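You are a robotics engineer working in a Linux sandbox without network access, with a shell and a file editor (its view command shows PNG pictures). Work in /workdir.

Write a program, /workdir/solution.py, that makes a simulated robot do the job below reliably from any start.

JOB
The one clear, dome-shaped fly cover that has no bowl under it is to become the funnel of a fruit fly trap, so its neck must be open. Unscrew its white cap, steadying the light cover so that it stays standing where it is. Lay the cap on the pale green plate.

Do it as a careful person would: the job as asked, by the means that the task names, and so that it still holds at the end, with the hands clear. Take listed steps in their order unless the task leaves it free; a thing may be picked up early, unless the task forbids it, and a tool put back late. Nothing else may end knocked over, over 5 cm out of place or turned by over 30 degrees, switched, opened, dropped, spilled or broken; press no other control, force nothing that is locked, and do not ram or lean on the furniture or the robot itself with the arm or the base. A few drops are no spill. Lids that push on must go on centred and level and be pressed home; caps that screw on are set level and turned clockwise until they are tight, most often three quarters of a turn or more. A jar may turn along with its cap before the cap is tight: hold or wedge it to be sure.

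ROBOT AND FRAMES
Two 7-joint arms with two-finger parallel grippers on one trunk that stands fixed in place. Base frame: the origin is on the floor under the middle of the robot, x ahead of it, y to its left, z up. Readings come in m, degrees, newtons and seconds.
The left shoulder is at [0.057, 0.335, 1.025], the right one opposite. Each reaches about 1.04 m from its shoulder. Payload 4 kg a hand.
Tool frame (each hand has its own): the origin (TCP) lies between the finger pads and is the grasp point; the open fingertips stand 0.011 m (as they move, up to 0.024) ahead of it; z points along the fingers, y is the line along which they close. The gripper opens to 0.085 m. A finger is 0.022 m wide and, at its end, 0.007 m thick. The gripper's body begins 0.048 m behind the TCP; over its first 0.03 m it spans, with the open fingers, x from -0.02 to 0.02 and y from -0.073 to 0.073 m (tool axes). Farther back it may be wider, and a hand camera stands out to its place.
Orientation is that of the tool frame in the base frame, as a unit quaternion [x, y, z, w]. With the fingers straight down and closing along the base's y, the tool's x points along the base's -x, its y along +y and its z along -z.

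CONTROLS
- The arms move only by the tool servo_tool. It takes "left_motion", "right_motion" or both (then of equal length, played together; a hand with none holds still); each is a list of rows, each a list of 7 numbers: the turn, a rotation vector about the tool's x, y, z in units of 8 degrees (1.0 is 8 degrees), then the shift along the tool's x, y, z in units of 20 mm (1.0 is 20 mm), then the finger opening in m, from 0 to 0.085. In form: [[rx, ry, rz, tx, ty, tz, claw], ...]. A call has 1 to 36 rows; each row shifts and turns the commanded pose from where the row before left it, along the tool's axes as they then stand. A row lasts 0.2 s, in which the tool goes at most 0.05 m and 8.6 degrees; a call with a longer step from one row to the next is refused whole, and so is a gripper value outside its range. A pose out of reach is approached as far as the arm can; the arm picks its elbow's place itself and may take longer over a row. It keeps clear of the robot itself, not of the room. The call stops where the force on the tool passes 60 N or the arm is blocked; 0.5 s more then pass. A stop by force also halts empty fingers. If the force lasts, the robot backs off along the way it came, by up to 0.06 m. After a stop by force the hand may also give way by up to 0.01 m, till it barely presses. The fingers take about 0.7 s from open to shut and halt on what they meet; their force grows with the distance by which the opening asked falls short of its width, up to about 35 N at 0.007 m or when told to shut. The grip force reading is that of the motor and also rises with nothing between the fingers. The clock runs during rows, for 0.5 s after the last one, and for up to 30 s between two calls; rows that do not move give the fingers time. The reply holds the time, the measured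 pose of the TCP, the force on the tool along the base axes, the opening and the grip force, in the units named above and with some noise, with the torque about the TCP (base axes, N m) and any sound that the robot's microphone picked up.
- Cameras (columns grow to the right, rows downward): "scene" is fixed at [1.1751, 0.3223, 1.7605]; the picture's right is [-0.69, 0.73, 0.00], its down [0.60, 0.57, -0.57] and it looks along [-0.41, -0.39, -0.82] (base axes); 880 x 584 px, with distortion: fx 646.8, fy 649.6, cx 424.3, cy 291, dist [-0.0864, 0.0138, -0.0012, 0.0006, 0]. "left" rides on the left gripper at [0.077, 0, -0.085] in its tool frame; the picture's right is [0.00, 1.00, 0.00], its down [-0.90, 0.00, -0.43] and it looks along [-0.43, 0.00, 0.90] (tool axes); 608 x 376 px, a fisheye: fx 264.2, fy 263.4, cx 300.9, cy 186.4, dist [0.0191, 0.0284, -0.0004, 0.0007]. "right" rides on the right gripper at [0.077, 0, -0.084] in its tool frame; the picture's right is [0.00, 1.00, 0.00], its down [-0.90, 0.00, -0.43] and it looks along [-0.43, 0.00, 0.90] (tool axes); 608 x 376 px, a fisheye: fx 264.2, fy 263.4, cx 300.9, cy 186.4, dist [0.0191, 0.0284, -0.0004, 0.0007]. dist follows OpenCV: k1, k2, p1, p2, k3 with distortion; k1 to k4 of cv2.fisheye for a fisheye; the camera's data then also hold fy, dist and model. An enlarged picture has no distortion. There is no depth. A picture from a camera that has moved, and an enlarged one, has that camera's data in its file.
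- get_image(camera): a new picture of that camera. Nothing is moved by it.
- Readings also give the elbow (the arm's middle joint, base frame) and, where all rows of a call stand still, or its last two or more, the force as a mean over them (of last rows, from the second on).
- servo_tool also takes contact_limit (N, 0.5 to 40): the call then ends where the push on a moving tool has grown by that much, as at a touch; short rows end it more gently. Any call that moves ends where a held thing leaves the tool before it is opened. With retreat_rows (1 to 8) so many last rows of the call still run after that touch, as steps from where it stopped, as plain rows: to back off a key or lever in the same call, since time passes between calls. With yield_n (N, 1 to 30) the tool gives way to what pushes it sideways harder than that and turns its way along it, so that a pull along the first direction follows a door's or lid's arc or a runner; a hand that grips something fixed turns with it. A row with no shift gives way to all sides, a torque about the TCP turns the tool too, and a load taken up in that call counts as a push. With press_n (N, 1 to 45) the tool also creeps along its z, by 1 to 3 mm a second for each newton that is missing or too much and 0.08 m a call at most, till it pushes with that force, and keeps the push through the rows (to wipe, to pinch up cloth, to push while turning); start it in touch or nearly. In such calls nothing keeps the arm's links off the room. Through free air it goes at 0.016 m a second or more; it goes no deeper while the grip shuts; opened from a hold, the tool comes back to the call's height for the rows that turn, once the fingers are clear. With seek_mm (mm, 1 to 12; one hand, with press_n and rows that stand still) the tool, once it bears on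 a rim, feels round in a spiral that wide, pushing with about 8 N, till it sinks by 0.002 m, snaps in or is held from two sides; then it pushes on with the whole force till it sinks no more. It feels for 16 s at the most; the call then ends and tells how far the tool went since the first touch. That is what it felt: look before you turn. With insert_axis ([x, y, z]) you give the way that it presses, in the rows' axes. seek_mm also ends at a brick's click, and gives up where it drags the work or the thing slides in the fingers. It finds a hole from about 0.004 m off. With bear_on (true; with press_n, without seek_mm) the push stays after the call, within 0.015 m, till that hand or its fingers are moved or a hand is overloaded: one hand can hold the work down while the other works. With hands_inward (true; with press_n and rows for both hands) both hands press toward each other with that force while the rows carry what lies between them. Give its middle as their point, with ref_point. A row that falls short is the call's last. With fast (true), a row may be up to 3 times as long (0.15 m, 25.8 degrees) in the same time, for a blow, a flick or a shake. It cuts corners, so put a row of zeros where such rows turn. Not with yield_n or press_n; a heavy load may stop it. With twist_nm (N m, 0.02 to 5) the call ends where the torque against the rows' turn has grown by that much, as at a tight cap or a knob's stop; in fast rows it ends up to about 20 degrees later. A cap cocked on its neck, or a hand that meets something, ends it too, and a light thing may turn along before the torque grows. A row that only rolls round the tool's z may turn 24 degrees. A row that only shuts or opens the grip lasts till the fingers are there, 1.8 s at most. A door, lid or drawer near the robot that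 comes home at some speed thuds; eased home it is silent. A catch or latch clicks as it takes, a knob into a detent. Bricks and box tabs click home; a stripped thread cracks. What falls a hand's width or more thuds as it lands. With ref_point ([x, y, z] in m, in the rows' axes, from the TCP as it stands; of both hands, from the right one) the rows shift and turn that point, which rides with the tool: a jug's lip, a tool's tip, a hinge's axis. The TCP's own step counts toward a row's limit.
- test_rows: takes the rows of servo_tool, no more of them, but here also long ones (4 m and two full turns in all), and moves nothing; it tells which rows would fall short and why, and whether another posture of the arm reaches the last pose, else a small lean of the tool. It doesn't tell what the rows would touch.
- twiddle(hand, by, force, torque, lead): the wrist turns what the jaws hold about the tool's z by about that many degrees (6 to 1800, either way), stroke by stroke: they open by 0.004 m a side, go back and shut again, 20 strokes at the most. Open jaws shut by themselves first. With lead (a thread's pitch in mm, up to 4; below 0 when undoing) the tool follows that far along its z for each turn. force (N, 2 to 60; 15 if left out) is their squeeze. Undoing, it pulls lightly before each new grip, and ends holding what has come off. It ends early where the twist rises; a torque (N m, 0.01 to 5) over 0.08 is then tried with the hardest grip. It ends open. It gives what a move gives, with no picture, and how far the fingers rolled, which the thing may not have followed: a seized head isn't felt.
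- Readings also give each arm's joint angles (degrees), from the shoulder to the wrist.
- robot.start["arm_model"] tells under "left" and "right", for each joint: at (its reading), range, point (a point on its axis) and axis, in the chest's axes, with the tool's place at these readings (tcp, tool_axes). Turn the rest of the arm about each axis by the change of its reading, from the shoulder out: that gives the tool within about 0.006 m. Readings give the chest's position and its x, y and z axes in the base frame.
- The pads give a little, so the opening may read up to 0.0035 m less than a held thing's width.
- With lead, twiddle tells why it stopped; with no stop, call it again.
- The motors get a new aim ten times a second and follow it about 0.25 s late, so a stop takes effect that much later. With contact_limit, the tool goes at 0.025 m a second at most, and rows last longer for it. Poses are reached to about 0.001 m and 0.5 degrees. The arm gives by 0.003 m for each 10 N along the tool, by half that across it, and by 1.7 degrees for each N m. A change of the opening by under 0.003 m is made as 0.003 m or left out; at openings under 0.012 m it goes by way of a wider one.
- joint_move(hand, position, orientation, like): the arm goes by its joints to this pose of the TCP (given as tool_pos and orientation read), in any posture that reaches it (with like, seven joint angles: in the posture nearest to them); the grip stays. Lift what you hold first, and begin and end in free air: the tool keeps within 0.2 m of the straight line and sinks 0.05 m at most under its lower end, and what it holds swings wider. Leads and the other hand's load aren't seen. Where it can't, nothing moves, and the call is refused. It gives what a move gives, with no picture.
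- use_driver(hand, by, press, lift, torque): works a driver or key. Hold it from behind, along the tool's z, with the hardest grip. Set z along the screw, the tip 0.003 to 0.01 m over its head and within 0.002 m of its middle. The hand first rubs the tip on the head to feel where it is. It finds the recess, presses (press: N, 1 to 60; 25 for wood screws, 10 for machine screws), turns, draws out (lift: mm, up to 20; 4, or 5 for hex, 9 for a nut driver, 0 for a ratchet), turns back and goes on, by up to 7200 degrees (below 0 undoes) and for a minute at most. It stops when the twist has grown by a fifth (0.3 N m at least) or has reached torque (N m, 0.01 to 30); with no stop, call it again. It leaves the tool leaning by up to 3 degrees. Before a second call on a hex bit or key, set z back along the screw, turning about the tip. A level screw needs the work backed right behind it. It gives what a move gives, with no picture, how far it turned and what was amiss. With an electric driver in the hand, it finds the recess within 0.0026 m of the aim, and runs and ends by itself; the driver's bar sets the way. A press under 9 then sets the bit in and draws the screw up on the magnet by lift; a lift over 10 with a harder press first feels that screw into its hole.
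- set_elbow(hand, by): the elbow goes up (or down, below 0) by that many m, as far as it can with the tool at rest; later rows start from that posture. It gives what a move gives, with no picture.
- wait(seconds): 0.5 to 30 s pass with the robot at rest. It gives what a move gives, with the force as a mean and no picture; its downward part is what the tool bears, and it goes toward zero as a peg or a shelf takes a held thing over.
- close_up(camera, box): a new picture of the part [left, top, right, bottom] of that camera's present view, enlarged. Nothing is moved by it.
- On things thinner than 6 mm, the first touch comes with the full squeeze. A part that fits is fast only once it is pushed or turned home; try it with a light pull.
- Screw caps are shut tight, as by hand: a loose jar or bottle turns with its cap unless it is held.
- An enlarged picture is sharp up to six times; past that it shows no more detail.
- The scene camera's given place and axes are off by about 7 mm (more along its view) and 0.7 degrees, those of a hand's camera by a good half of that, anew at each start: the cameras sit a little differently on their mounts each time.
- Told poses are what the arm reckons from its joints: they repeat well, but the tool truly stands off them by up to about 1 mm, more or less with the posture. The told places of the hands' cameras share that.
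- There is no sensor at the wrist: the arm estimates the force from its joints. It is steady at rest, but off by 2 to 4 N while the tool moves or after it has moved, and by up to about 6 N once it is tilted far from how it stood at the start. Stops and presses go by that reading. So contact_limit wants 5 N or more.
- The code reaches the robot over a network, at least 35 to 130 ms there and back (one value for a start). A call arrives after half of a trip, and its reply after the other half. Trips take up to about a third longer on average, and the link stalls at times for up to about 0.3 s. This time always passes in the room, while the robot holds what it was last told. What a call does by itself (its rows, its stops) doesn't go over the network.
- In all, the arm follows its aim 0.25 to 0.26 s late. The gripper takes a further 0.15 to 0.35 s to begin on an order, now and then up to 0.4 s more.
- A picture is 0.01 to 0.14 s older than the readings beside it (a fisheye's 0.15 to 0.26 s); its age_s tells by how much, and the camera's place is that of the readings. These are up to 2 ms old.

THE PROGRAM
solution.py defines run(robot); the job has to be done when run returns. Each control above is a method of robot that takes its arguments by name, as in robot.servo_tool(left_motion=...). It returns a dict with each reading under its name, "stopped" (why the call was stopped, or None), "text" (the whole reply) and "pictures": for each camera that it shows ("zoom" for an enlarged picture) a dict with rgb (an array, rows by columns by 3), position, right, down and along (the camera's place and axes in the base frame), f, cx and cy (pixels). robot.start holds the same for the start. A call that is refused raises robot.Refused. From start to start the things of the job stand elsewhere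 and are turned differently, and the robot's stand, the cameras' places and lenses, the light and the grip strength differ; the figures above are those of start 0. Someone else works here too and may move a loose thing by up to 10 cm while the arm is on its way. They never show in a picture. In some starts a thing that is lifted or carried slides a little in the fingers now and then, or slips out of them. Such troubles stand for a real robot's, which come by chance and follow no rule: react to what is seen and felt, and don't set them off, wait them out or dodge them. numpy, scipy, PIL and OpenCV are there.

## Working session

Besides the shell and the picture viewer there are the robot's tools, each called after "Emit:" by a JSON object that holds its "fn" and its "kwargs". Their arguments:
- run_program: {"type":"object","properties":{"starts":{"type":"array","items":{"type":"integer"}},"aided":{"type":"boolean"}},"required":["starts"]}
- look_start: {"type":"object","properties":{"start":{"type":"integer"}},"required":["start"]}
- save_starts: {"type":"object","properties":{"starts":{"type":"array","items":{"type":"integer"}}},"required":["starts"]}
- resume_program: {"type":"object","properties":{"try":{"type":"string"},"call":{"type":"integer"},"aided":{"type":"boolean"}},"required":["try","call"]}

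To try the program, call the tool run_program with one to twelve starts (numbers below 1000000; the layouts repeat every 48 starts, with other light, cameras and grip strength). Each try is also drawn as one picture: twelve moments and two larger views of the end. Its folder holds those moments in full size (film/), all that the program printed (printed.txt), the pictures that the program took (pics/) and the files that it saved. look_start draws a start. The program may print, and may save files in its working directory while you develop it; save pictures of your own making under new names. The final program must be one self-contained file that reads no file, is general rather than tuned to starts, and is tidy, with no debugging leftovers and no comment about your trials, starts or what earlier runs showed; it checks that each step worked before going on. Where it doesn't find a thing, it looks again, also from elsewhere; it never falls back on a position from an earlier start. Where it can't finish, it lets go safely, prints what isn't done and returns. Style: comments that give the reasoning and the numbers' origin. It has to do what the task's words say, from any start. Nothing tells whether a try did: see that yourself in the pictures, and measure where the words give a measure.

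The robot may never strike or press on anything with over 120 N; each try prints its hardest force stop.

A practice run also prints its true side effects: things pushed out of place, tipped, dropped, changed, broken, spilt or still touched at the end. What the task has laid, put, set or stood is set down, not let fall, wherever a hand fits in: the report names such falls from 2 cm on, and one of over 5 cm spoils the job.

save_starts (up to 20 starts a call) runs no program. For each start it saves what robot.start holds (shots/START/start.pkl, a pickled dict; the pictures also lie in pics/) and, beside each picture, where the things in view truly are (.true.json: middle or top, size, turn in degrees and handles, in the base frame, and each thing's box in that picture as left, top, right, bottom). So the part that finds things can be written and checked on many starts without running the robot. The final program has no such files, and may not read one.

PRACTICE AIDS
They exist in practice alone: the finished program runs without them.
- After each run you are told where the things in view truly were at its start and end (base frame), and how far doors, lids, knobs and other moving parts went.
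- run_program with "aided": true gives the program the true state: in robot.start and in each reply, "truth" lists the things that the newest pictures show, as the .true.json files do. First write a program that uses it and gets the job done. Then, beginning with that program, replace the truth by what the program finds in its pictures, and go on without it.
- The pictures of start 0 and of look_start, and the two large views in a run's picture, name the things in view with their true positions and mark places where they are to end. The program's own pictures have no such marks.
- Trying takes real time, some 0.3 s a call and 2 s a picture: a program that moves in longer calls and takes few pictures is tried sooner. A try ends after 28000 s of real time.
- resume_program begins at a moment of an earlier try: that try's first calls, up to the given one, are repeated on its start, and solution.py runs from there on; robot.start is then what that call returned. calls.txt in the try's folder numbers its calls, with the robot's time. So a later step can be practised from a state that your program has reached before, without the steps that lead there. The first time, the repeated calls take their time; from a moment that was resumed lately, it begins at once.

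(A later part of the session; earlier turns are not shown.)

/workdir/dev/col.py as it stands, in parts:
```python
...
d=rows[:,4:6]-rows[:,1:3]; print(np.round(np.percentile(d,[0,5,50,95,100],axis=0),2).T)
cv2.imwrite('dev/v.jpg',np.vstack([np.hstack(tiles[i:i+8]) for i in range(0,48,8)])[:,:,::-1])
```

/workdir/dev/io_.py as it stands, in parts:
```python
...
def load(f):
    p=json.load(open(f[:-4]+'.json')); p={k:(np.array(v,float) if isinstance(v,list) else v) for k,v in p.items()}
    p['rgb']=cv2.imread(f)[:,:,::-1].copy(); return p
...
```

```bash
cd /workdir && cat dev/base.py dev/io_.py dev/mont.py dev/t0.py dev/dry.py; ls shots/0 shots/0/pics; cat shots/0/pics/000_scene.true.json | head -c 2500; cat shots/0/pics/000_scene.json
```

```text
import pickle, json
import cv2
np.set_printoptions(precision=4,suppress=True,linewidth=170)
class B:
    def __init__(s,robot):
        s.r=robot; s.s=dict(robot.start); s.n=0; s.cmd={h:s.pose(h) for h in ('left','right')}
        s.claw={h:min(.085,robot.start[h+'_width']) for h in('left','right')}
        s.kin={h:Kin(robot.start,h) for h in ('left','right')} if 'arm_model' in robot.start else None
    def up(s,rep):
        s.s.update(rep)
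        x=[l for l in rep['text'].split('\n') if not l.startswith(('left_','right_','chest','time_s','left joints','right joints','stopped'))]
        if x: print('   NOTE',x)
        return rep
    def pose(s,h): return np.array(s.s[h+'_tool_pos']),Rot.from_quat(s.s[h+'_orientation']).as_matrix()
    def rows(s,h,way,claw=None,step=.03,ang=7.,start=None):
        p,R=start or s.cmd[h]; out=[]
        if claw is None: claw=s.claw[h]
        for p1,R1 in way:
            rv=Rot.from_matrix(R.T@R1).as_rotvec(); d=np.array(p1)-p
            n=int(max(1,np.ceil(np.linalg.norm(d)/step),np.ceil(np.degrees(np.linalg.norm(rv))/ang)))
            for i in range(n):
                out.append([*(np.degrees(rv)/n/8),*(R.T@d/n/.02),claw]); R=R@Rot.from_rotvec(rv/n).as_matrix()
            p=np.array(p1)
        return [[float(x) for x in r] for r in out]
    def go(s,h,p,R,claw=None,step=.03,ang=7.,**kw):
        return s.path(h,[(p,R)],claw,step,ang,**kw)
    def path(s,h,way,claw=None,step=.03,ang=7.,**kw):
        if claw is not None: s.claw[h]=claw
        rows=s.rows(h,way,claw,step,ang)
        for i in range(0,len(rows),36):
            rep=s.up(s.r.servo_tool(**{h+'_motion':rows[i:i+36]},**kw))
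            if rep['stopped']: break
        p,R=s.pose(h); s.cmd[h]=(p,R) if rep['stopped'] else (np.array(way[-1][0],float),way[-1][1])
        print('go',h[0],'mm',np.round((p-way[-1][0])*1e3,1),'deg',np.round(np.degrees(Rot.from_matrix(R@way[-1][1].T).as_rotvec()),1),s.brief(h),rep['stopped'] or '')
        return rep
    def brief(s,h):
        return 't %.0f F %s T %s w %.4f g %.0f'%(s.s['time_s'],s.s[h+'_wrist_force'],s.s[h+'_torque'],s.s[h+'_width'],s.s[h+'_grasp_force'])
    def grip(s,h,w):
        s.claw[h]=w; rep=s.up(s.r.servo_tool(**{h+'_motion':[[0,0,0,0,0,0,w]]})); print('grip',h,s.pose(h)[0],s.brief(h),rep['stopped']); return rep
    def jm(s,h,p,R,like=None):
        kw={} if like is None else {'like':[float(x) for x in like]}
        rep=s.up(s.r.joint_move(hand=h,position=[float(x) for x in p],orientation=[float(x) for x in Rot.from_matrix(R).as_quat()],**kw))
        s.cmd[h]=(np.array(p,float),R); print('jm',h,s.s[h+'_joint angles'],rep['stopped'] or ''); return rep
    def pic(s,cam): return s.r.get_image(camera=cam)['pictures'][cam]
    def zoom(s,cam,pic,P,half):
        u,v=project(pic,np.array(P,float)); H,W=pic['rgb'].shape[:2]
        hx,hy=half*W/H,half
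        u=np.clip(u,hx,W-hx);v=np.clip(v,hy,H-hy)
        return s.r.close_up(camera=cam,box=[int(u-hx),int(v-hy),int(u+hx),int(v+hy)])['pictures']['zoom']
def project(pic,P):
    d=np.asarray(P,float)-pic['position']
    x,y,z=d@pic['right'],d@pic['down'],d@pic['along']
    k=pic.get('dist'); f=pic['f']; fy=pic.get('fy',f)
    if pic.get('model')=='fisheye':
        r=np.hypot(x,y)+1e-12; t=np.arctan2(r,z); td=t*(1+k[0]*t**2+k[1]*t**4+k[2]*t**6+k[3]*t**8)
        a,b=x/r*td,y/r*td
    else:
        a,b=x/z,y/z
        if k is not None:
            r2=a*a+b*b; g=1+k[0]*r2+k[1]*r2**2+k[4]*r2**3
            a,b=a*g+2*k[2]*a*b+k[3]*(r2+2*a*a),b*g+k[2]*(r2+2*b*b)+2*k[3]*a*b
    return np.stack([pic['cx']+f*a,pic['cy']+fy*b],-1)
def thing(rep,name):
    t=rep['truth']
    if isinstance(t,dict): t=t.get('things',sum([v if isinstance(v,list) else v.get('things',[]) for v in t.values() if not isinstance(v,float)],[]))
    for x in t:
        if x['name']==name: return x

def tr(b,cam='scene'):
    rep=b.r.get_image(camera=cam)
    print('   TRUE',*[(n[-3:],t['centre'],t['yaw'],t['tilt']) for n in ('dip bowl cover','dip bowl cover cap') for t in [thing(rep,n)] if t])
    return rep['pictures'][cam]
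def roll(R,a): return R@axrot(np.array([0,0,1.]),np.radians(a))
import json,cv2,numpy as np,sys
sys.path.insert(0,'/workdir/dev')
exec(open('/workdir/dev/kin.py').read()); exec(open('/workdir/dev/base.py').read())
def load(f):
    p=json.load(open(f[:-4]+'.json')); p={k:(np.array(v,float) if isinstance(v,list) else v) for k,v in p.items()}
    p['rgb']=cv2.imread(f)[:,:,::-1].copy(); return p
def rect(p,c,u,v,ur,vr,res):
    U,V=np.meshgrid(np.arange(ur[0],ur[1],res),np.arange(vr[1],vr[0],-res))
    P=np.array(c)+U[...,None]*u+V[...,None]*v
    m=project(p,P).astype(np.float32)
    return cv2.remap(p['rgb'],m[...,0],m[...,1],cv2.INTER_CUBIC)
import sys,cv2,numpy as np
out,cols,w=sys.argv[1],int(sys.argv[2]),int(sys.argv[3])
ims=[]
for f in sys.argv[4:]:
    im=cv2.imread(f); h=int(w*.64); s=min(w/im.shape[1],h/im.shape[0]); im=cv2.resize(im,None,fx=s,fy=s,interpolation=cv2.INTER_AREA if s<1 else cv2.INTER_CUBIC)
    im=(255*(im/255.)**.8).astype(np.uint8)
    c=np.zeros((h,w,3),np.uint8); c[:im.shape[0],:im.shape[1]]=im[:h,:w]
    cv2.putText(c,'/'.join([f.split('/')[1][-12:],f.split('/')[-1][:-4]]),(4,14),0,.45,(0,255,255),1); ims.append(c)
while len(ims)%cols: ims.append(ims[0]*0)
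cv2.imwrite(out,np.vstack([np.hstack(ims[i:i+cols]) for i in range(0,len(ims),cols)]))
import pickle,json,numpy as np,sys
exec(open('src/a_head.py').read()); exec(open('src/c_plan.py').read())
np.set_printoptions(precision=3,suppress=True,linewidth=170)
def truth(i):
    t=json.load(open(f'shots/{i}/pics/000_scene.true.json'))
    t=t if isinstance(t,list) else t.get('things',t)
    return {x['name']:x for x in t}
# dry run of the aided program against an ideal robot: least clearances per step
import pickle,json,sys,inspect
src=''.join(open(f).read() for f in ('src/a_head.py','src/c_plan.py','src/d_motion.py','src/e_job.py'))
exec(src)
def truth(i):
    t=json.load(open(f'shots/{i}/pics/000_scene.true.json')); t=t if isinstance(t,list) else t.get('things',t)
    return {x['name']:x for x in t}
class Eyes:
    def __init__(s,rig): s.rig=rig
    def cover(s,h=None): return SimpleNamespace(top=W['top'],yaw=W['yaw'])
    def plate(s,h=None): return W['plate']
    def cap(s,h): return s.rig.told[h][0]+s.rig.told[h][1]@W['held'] if s.rig.opening[h]==CAP_SHUT else W['cap']
def note(rig,h,a,b,tag):
    rv=Rotation.from_matrix(b[1]@a[1].T).as_rotvec(degrees=True); o=HANDS[h=='left']
    ob=placed(hand_shape(max(rig.opening[o],.007)),rig.told[o]); sh=hand_shape({0:.007,CAP_SHUT:.05}.get(rig.opening[h],rig.opening[h]))
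    for t in np.linspace(0,1,int(np.linalg.norm(b[0]-a[0])/.02)+3):
        p=(a[0]+t*(b[0]-a[0]),turn(rv,t)@a[1]); bl=placed(sh,p)
        for k,v,lim in (('hand',gap(bl,ob),.005),('dome',gap_to_dome(bl,W['top']) if rig.opening[h]!=CAP_SHUT else gap_to_dome(bl[bl[:,2]<W['top'][2]-.02],W['top']) if (bl[:,2]<W['top'][2]-.02).any() else 1,.002),('slack',rig.arms[h].slack(p),.0004),('table',(bl[:,2]-bl[:,3]).min()-.75,-.001)):
            if v<lim: W['bad'][(tag,k)]=min(v,W['bad'].get((tag,k),1))
def where():
    return [f'{f.function}:{f.lineno}' for f in inspect.stack(0)[2:5] if f.function not in('go','move','station','stand_by')][0]
def move(s,h,*poses,**kw):
    tag=where()
    for p in poses: note(s,h,s.told[h],p,tag); s.told[h]=p
    return True
def swing(s,h,p):
    if W['n']>1: note(s,h,s.told[h],p,where()+'J')
    W['n']+=1; s.told[h]=p
def grip(s,h,w):
    p,R=s.told[h]
    if w==PICK_OPEN: W['cap']=p+R@W['held']
    if w==CAP_SHUT: W['held']=((W['cap'] if 'cap' in W else W['top']+[0,0,.003])-p)@R
    s.opening[h]=w; return {0:.007,CAP_SHUT:.05}.get(w,w)
Rig.move,Rig.swing,Rig.grip=move,swing,grip
_pose=Rig.pose
Rig.pose=lambda s,h:s.told[h] if hasattr(s,'told') else _pose(s,h)
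_tc=Job.turn_cover
def tc(s,a): W['yaw']+=a; _tc(s,a)
Job.turn_cover=tc
import io,contextlib
for i in range(int(sys.argv[1]),48,2):
    s=pickle.load(open(f'shots/{i}/start.pkl','rb')); t=truth(i)
    W=dict(top=np.array(t['dip bowl cover']['centre'])+[0,0,.077],yaw=t['dip bowl cover']['yaw'],plate=np.array(t['green side plate']['centre'])-[0,0,.011],bad={},n=0)
    err=''
    try:
        with contextlib.redirect_stdout(io.StringIO()): run(SimpleNamespace(start=s))
    except Exception as e: err=repr(e)
    print(i,err,*['%s %s %.0f;'%(*k,v*1e3) for k,v in W['bad'].items()],flush=True)
shots/0:
pics
start.pkl

shots/0/pics:
000_left.json
000_left.png
000_left.true.json
000_right.json
000_right.png
000_right.true.json
000_scene.json
000_scene.png
000_scene.true.json
{"time_s": 0.0, "things": [{"name": "dip bowl cover", "centre": [0.936, 0.078, 0.823], "size": [0.156, 0.152, 0.147], "yaw": -148.0, "tilt": 0, "foot_top_z": [0.75, 0.897], "handles": [[0.879, 0.042, 0.876]], "box": [359, 392, 462, 517]}, {"name": "green side plate", "centre": [1.085, -0.231, 0.761], "size": [0.202, 0.202, 0.022], "yaw": -113.0, "tilt": 0, "foot_top_z": [0.75, 0.772], "box": [154, 348, 276, 462]}]}{"position": [1.1751, 0.3223, 1.7605], "right": [-0.6871, 0.7266, 0.0], "down": [0.5977, 0.5652, -0.5685], "along": [-0.4131, -0.3906, -0.8227], "f": 646.8, "cx": 424.3, "cy": 291.0, "fy": 649.6, "dist": [-0.0864, 0.0138, -0.0012, 0.0006, 0], "model": "radial", "age_s": 0.052}
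```

View /workdir/start0/pics/000_scene.png

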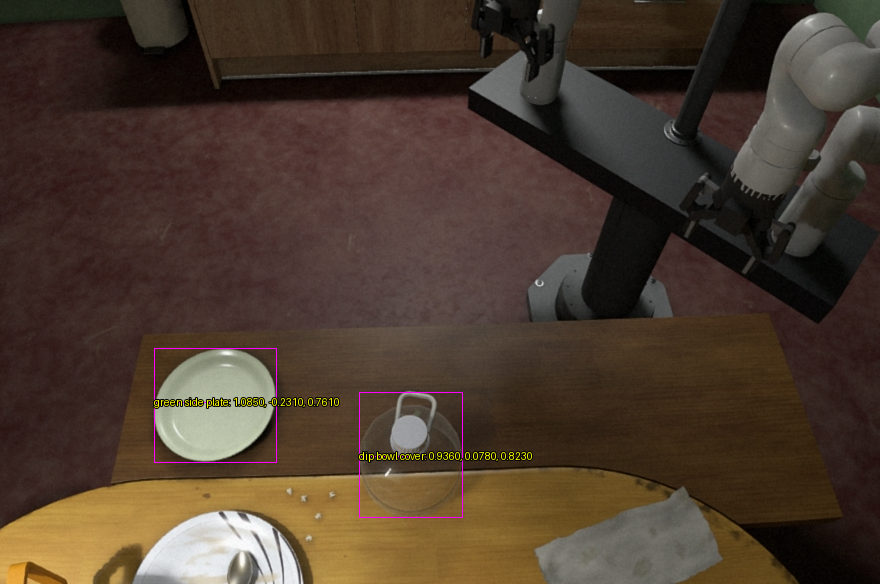

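```bash
cd /workdir && cat > dev/logm.py <<'EOF'
import pickle,sys,cv2,numpy as np
L=pickle.load(open(sys.argv[1]+'/log.pkl','rb'))
ims=[]
for i,e in enumerate(L):
    im=cv2.imdecode(e['png'],1); sh=im.shape
    im=cv2.resize(im,(380,380),interpolation=cv2.INTER_AREA)
    cv2.putText(im,f"{i} {e['hand']} {e['kind']} {sh[:2]}",(4,14),0,.5,(0,255,255),1); ims.append(im)
while len(ims)%5: ims.append(ims[0]*0)
cv2.imwrite('dev/v.jpg',np.vstack([np.hstack(ims[i:i+5]) for i in range(0,len(ims),5)]))
EOF
python dev/logm.py runs/016_start100; python - <<'EOF'
import pickle
L=pickle.load(open('/workdir/runs/016_start100/log.pkl','rb'))
print(L[0]['pic'])
s=pickle.load(open('/workdir/shots/0/start.pkl','rb'))
print(s.keys()); print({k:v for k,v in s['pictures']['left'].items() if k!='rgb'})
EOF
```

```text
{'position': array([0.6175, 0.033 , 1.1143]), 'right': array([-0.7834, -0.28  , -0.5548]), 'down': array([-0.1712,  0.9554, -0.2404]), 'along': array([ 0.5975, -0.0933, -0.7965]), 'f': 733.3, 'cx': 272.3, 'cy': 434.8, 'age_s': 0.162}
dict_keys(['stopped', 'text', 'time_s', 'left_tool_pos', 'left_orientation', 'left_wrist_force', 'left_torque', 'left_width', 'left_grasp_force', 'left_joint angles', 'left_elbow', 'right_tool_pos', 'right_orientation', 'right_wrist_force', 'right_torque', 'right_width', 'right_grasp_force', 'right_joint angles', 'right_elbow', 'chest position', 'chest axes', 'pictures', 'arm_model'])
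{'position': array([0.4033, 0.2542, 1.1292]), 'right': array([-0.0014,  1.    , -0.    ]), 'down': array([0.9018, 0.0013, 0.432 ]), 'along': array([ 4.320e-01,  6.000e-04, -9.018e-01]), 'f': 264.2, 'cx': 300.9, 'cy': 186.4, 'fy': 263.4, 'dist': array([ 0.0191,  0.0284, -0.0004,  0.0007]), 'model': 'fisheye', 'age_s': 0.213}
```

View /workdir/dev/v.jpg

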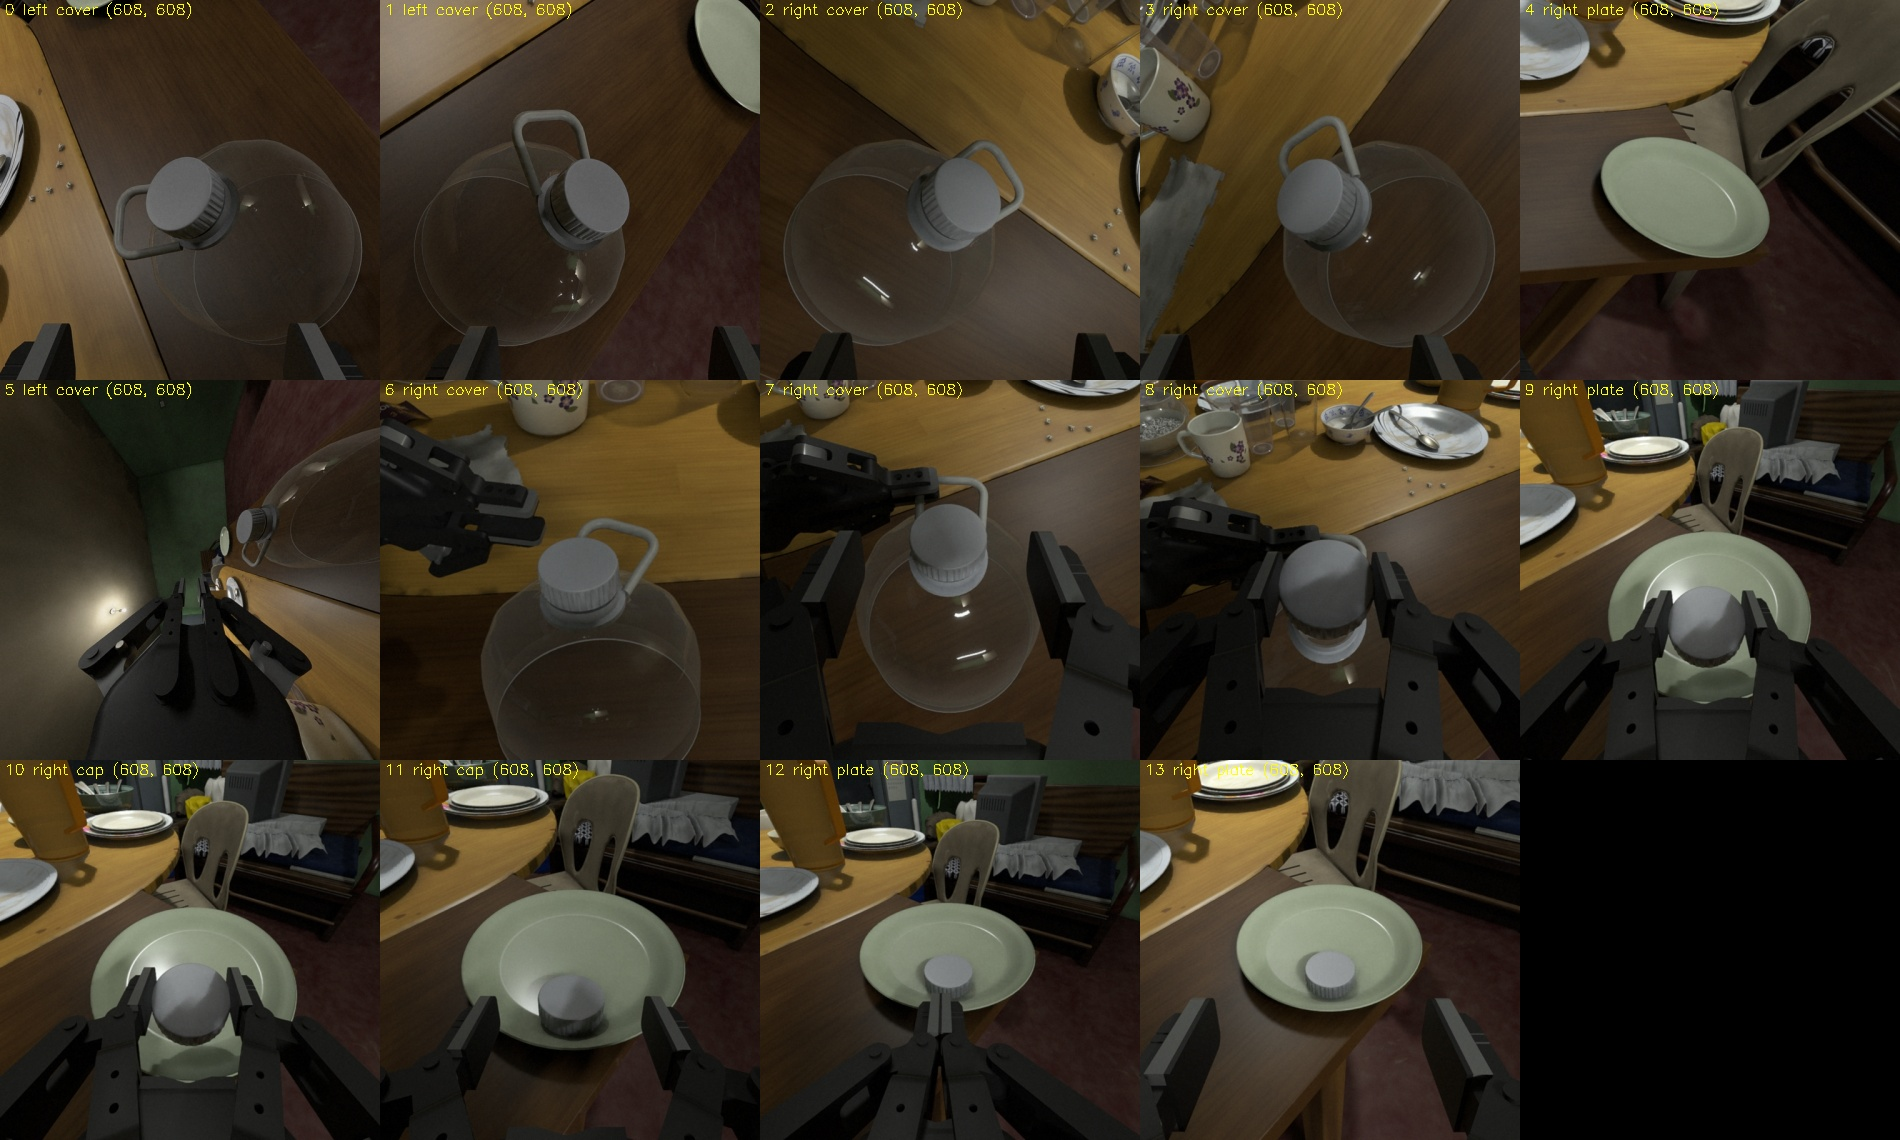

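```bash
cd /workdir && python - <<'EOF'
import pickle,cv2,numpy as np,glob,json
ims=[]
for r in ['016_start96','016_start99','016_start105','016_start113']:
    L=pickle.load(open(f'runs/{r}/log.pkl','rb'))
    print(r,[(e['hand'][0],e['kind']) for e in L])
    for e in L[-2:]:
        ims.append(cv2.resize(cv2.imdecode(e['png'],1),(470,470),interpolation=cv2.INTER_AREA))
top=np.vstack([np.hstack(ims[:4]),np.hstack(ims[4:8])])
cv2.imwrite('dev/v.jpg',top)
vis={}
for i in range(48):
    t=json.load(open(f'shots/{i}/pics/000_scene.true.json'))['things']
    n=[(x['name'],x['centre']) for x in t if 'cover' in x['name'] and not x['name'].startswith('dip')]
    if n: vis[i]=len(n)
print(vis)
names={}
for f in glob.glob('shots/*/pics/*.true.json'):
    for x in json.load(open(f))['things']: names[x['name']]=names.get(x['name'],0)+1
print(names)
EOF
```

```text
016_start96 [('l', 'cover'), ('l', 'cover'), ('r', 'cover'), ('r', 'cover'), ('r', 'plate'), ('l', 'cover'), ('r', 'cover'), ('r', 'cover'), ('r', 'cover'), ('r', 'plate'), ('r', 'cap'), ('r', 'cap'), ('r', 'plate'), ('l', 'cover'), ('r', 'cover')]
016_start99 [('l', 'cover'), ('l', 'cover'), ('r', 'cover'), ('r', 'cover'), ('r', 'plate'), ('r', 'cover'), ('l', 'cover'), ('l', 'cover'), ('l', 'cover'), ('l', 'cap'), ('r', 'cap'), ('r', 'cap'), ('r', 'plate'), ('r', 'cap'), ('r', 'cap'), ('r', 'plate'), ('l', 'cover'), ('r', 'cover')]
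016_start105 [('l', 'cover'), ('l', 'cover'), ('r', 'cover'), ('r', 'cover'), ('r', 'plate'), ('l', 'cover'), ('r', 'cover'), ('r', 'cover'), ('r', 'cover'), ('r', 'plate'), ('r', 'cap'), ('r', 'cap'), ('r', 'plate'), ('l', 'cover'), ('r', 'cover')]
016_start113 [('l', 'cover'), ('l', 'cover'), ('r', 'cover'), ('r', 'cover'), ('r', 'plate'), ('r', 'cover'), ('l', 'cover'), ('l', 'cover'), ('l', 'cover'), ('l', 'cap'), ('r', 'cap'), ('r', 'cap'), ('r', 'plate'), ('r', 'cap'), ('r', 'cap'), ('r', 'plate'), ('l', 'cover'), ('r', 'cover')]
{}
{'dip bowl cover': 144, 'green side plate': 144, 'dip bowl cover cap': 114}
```

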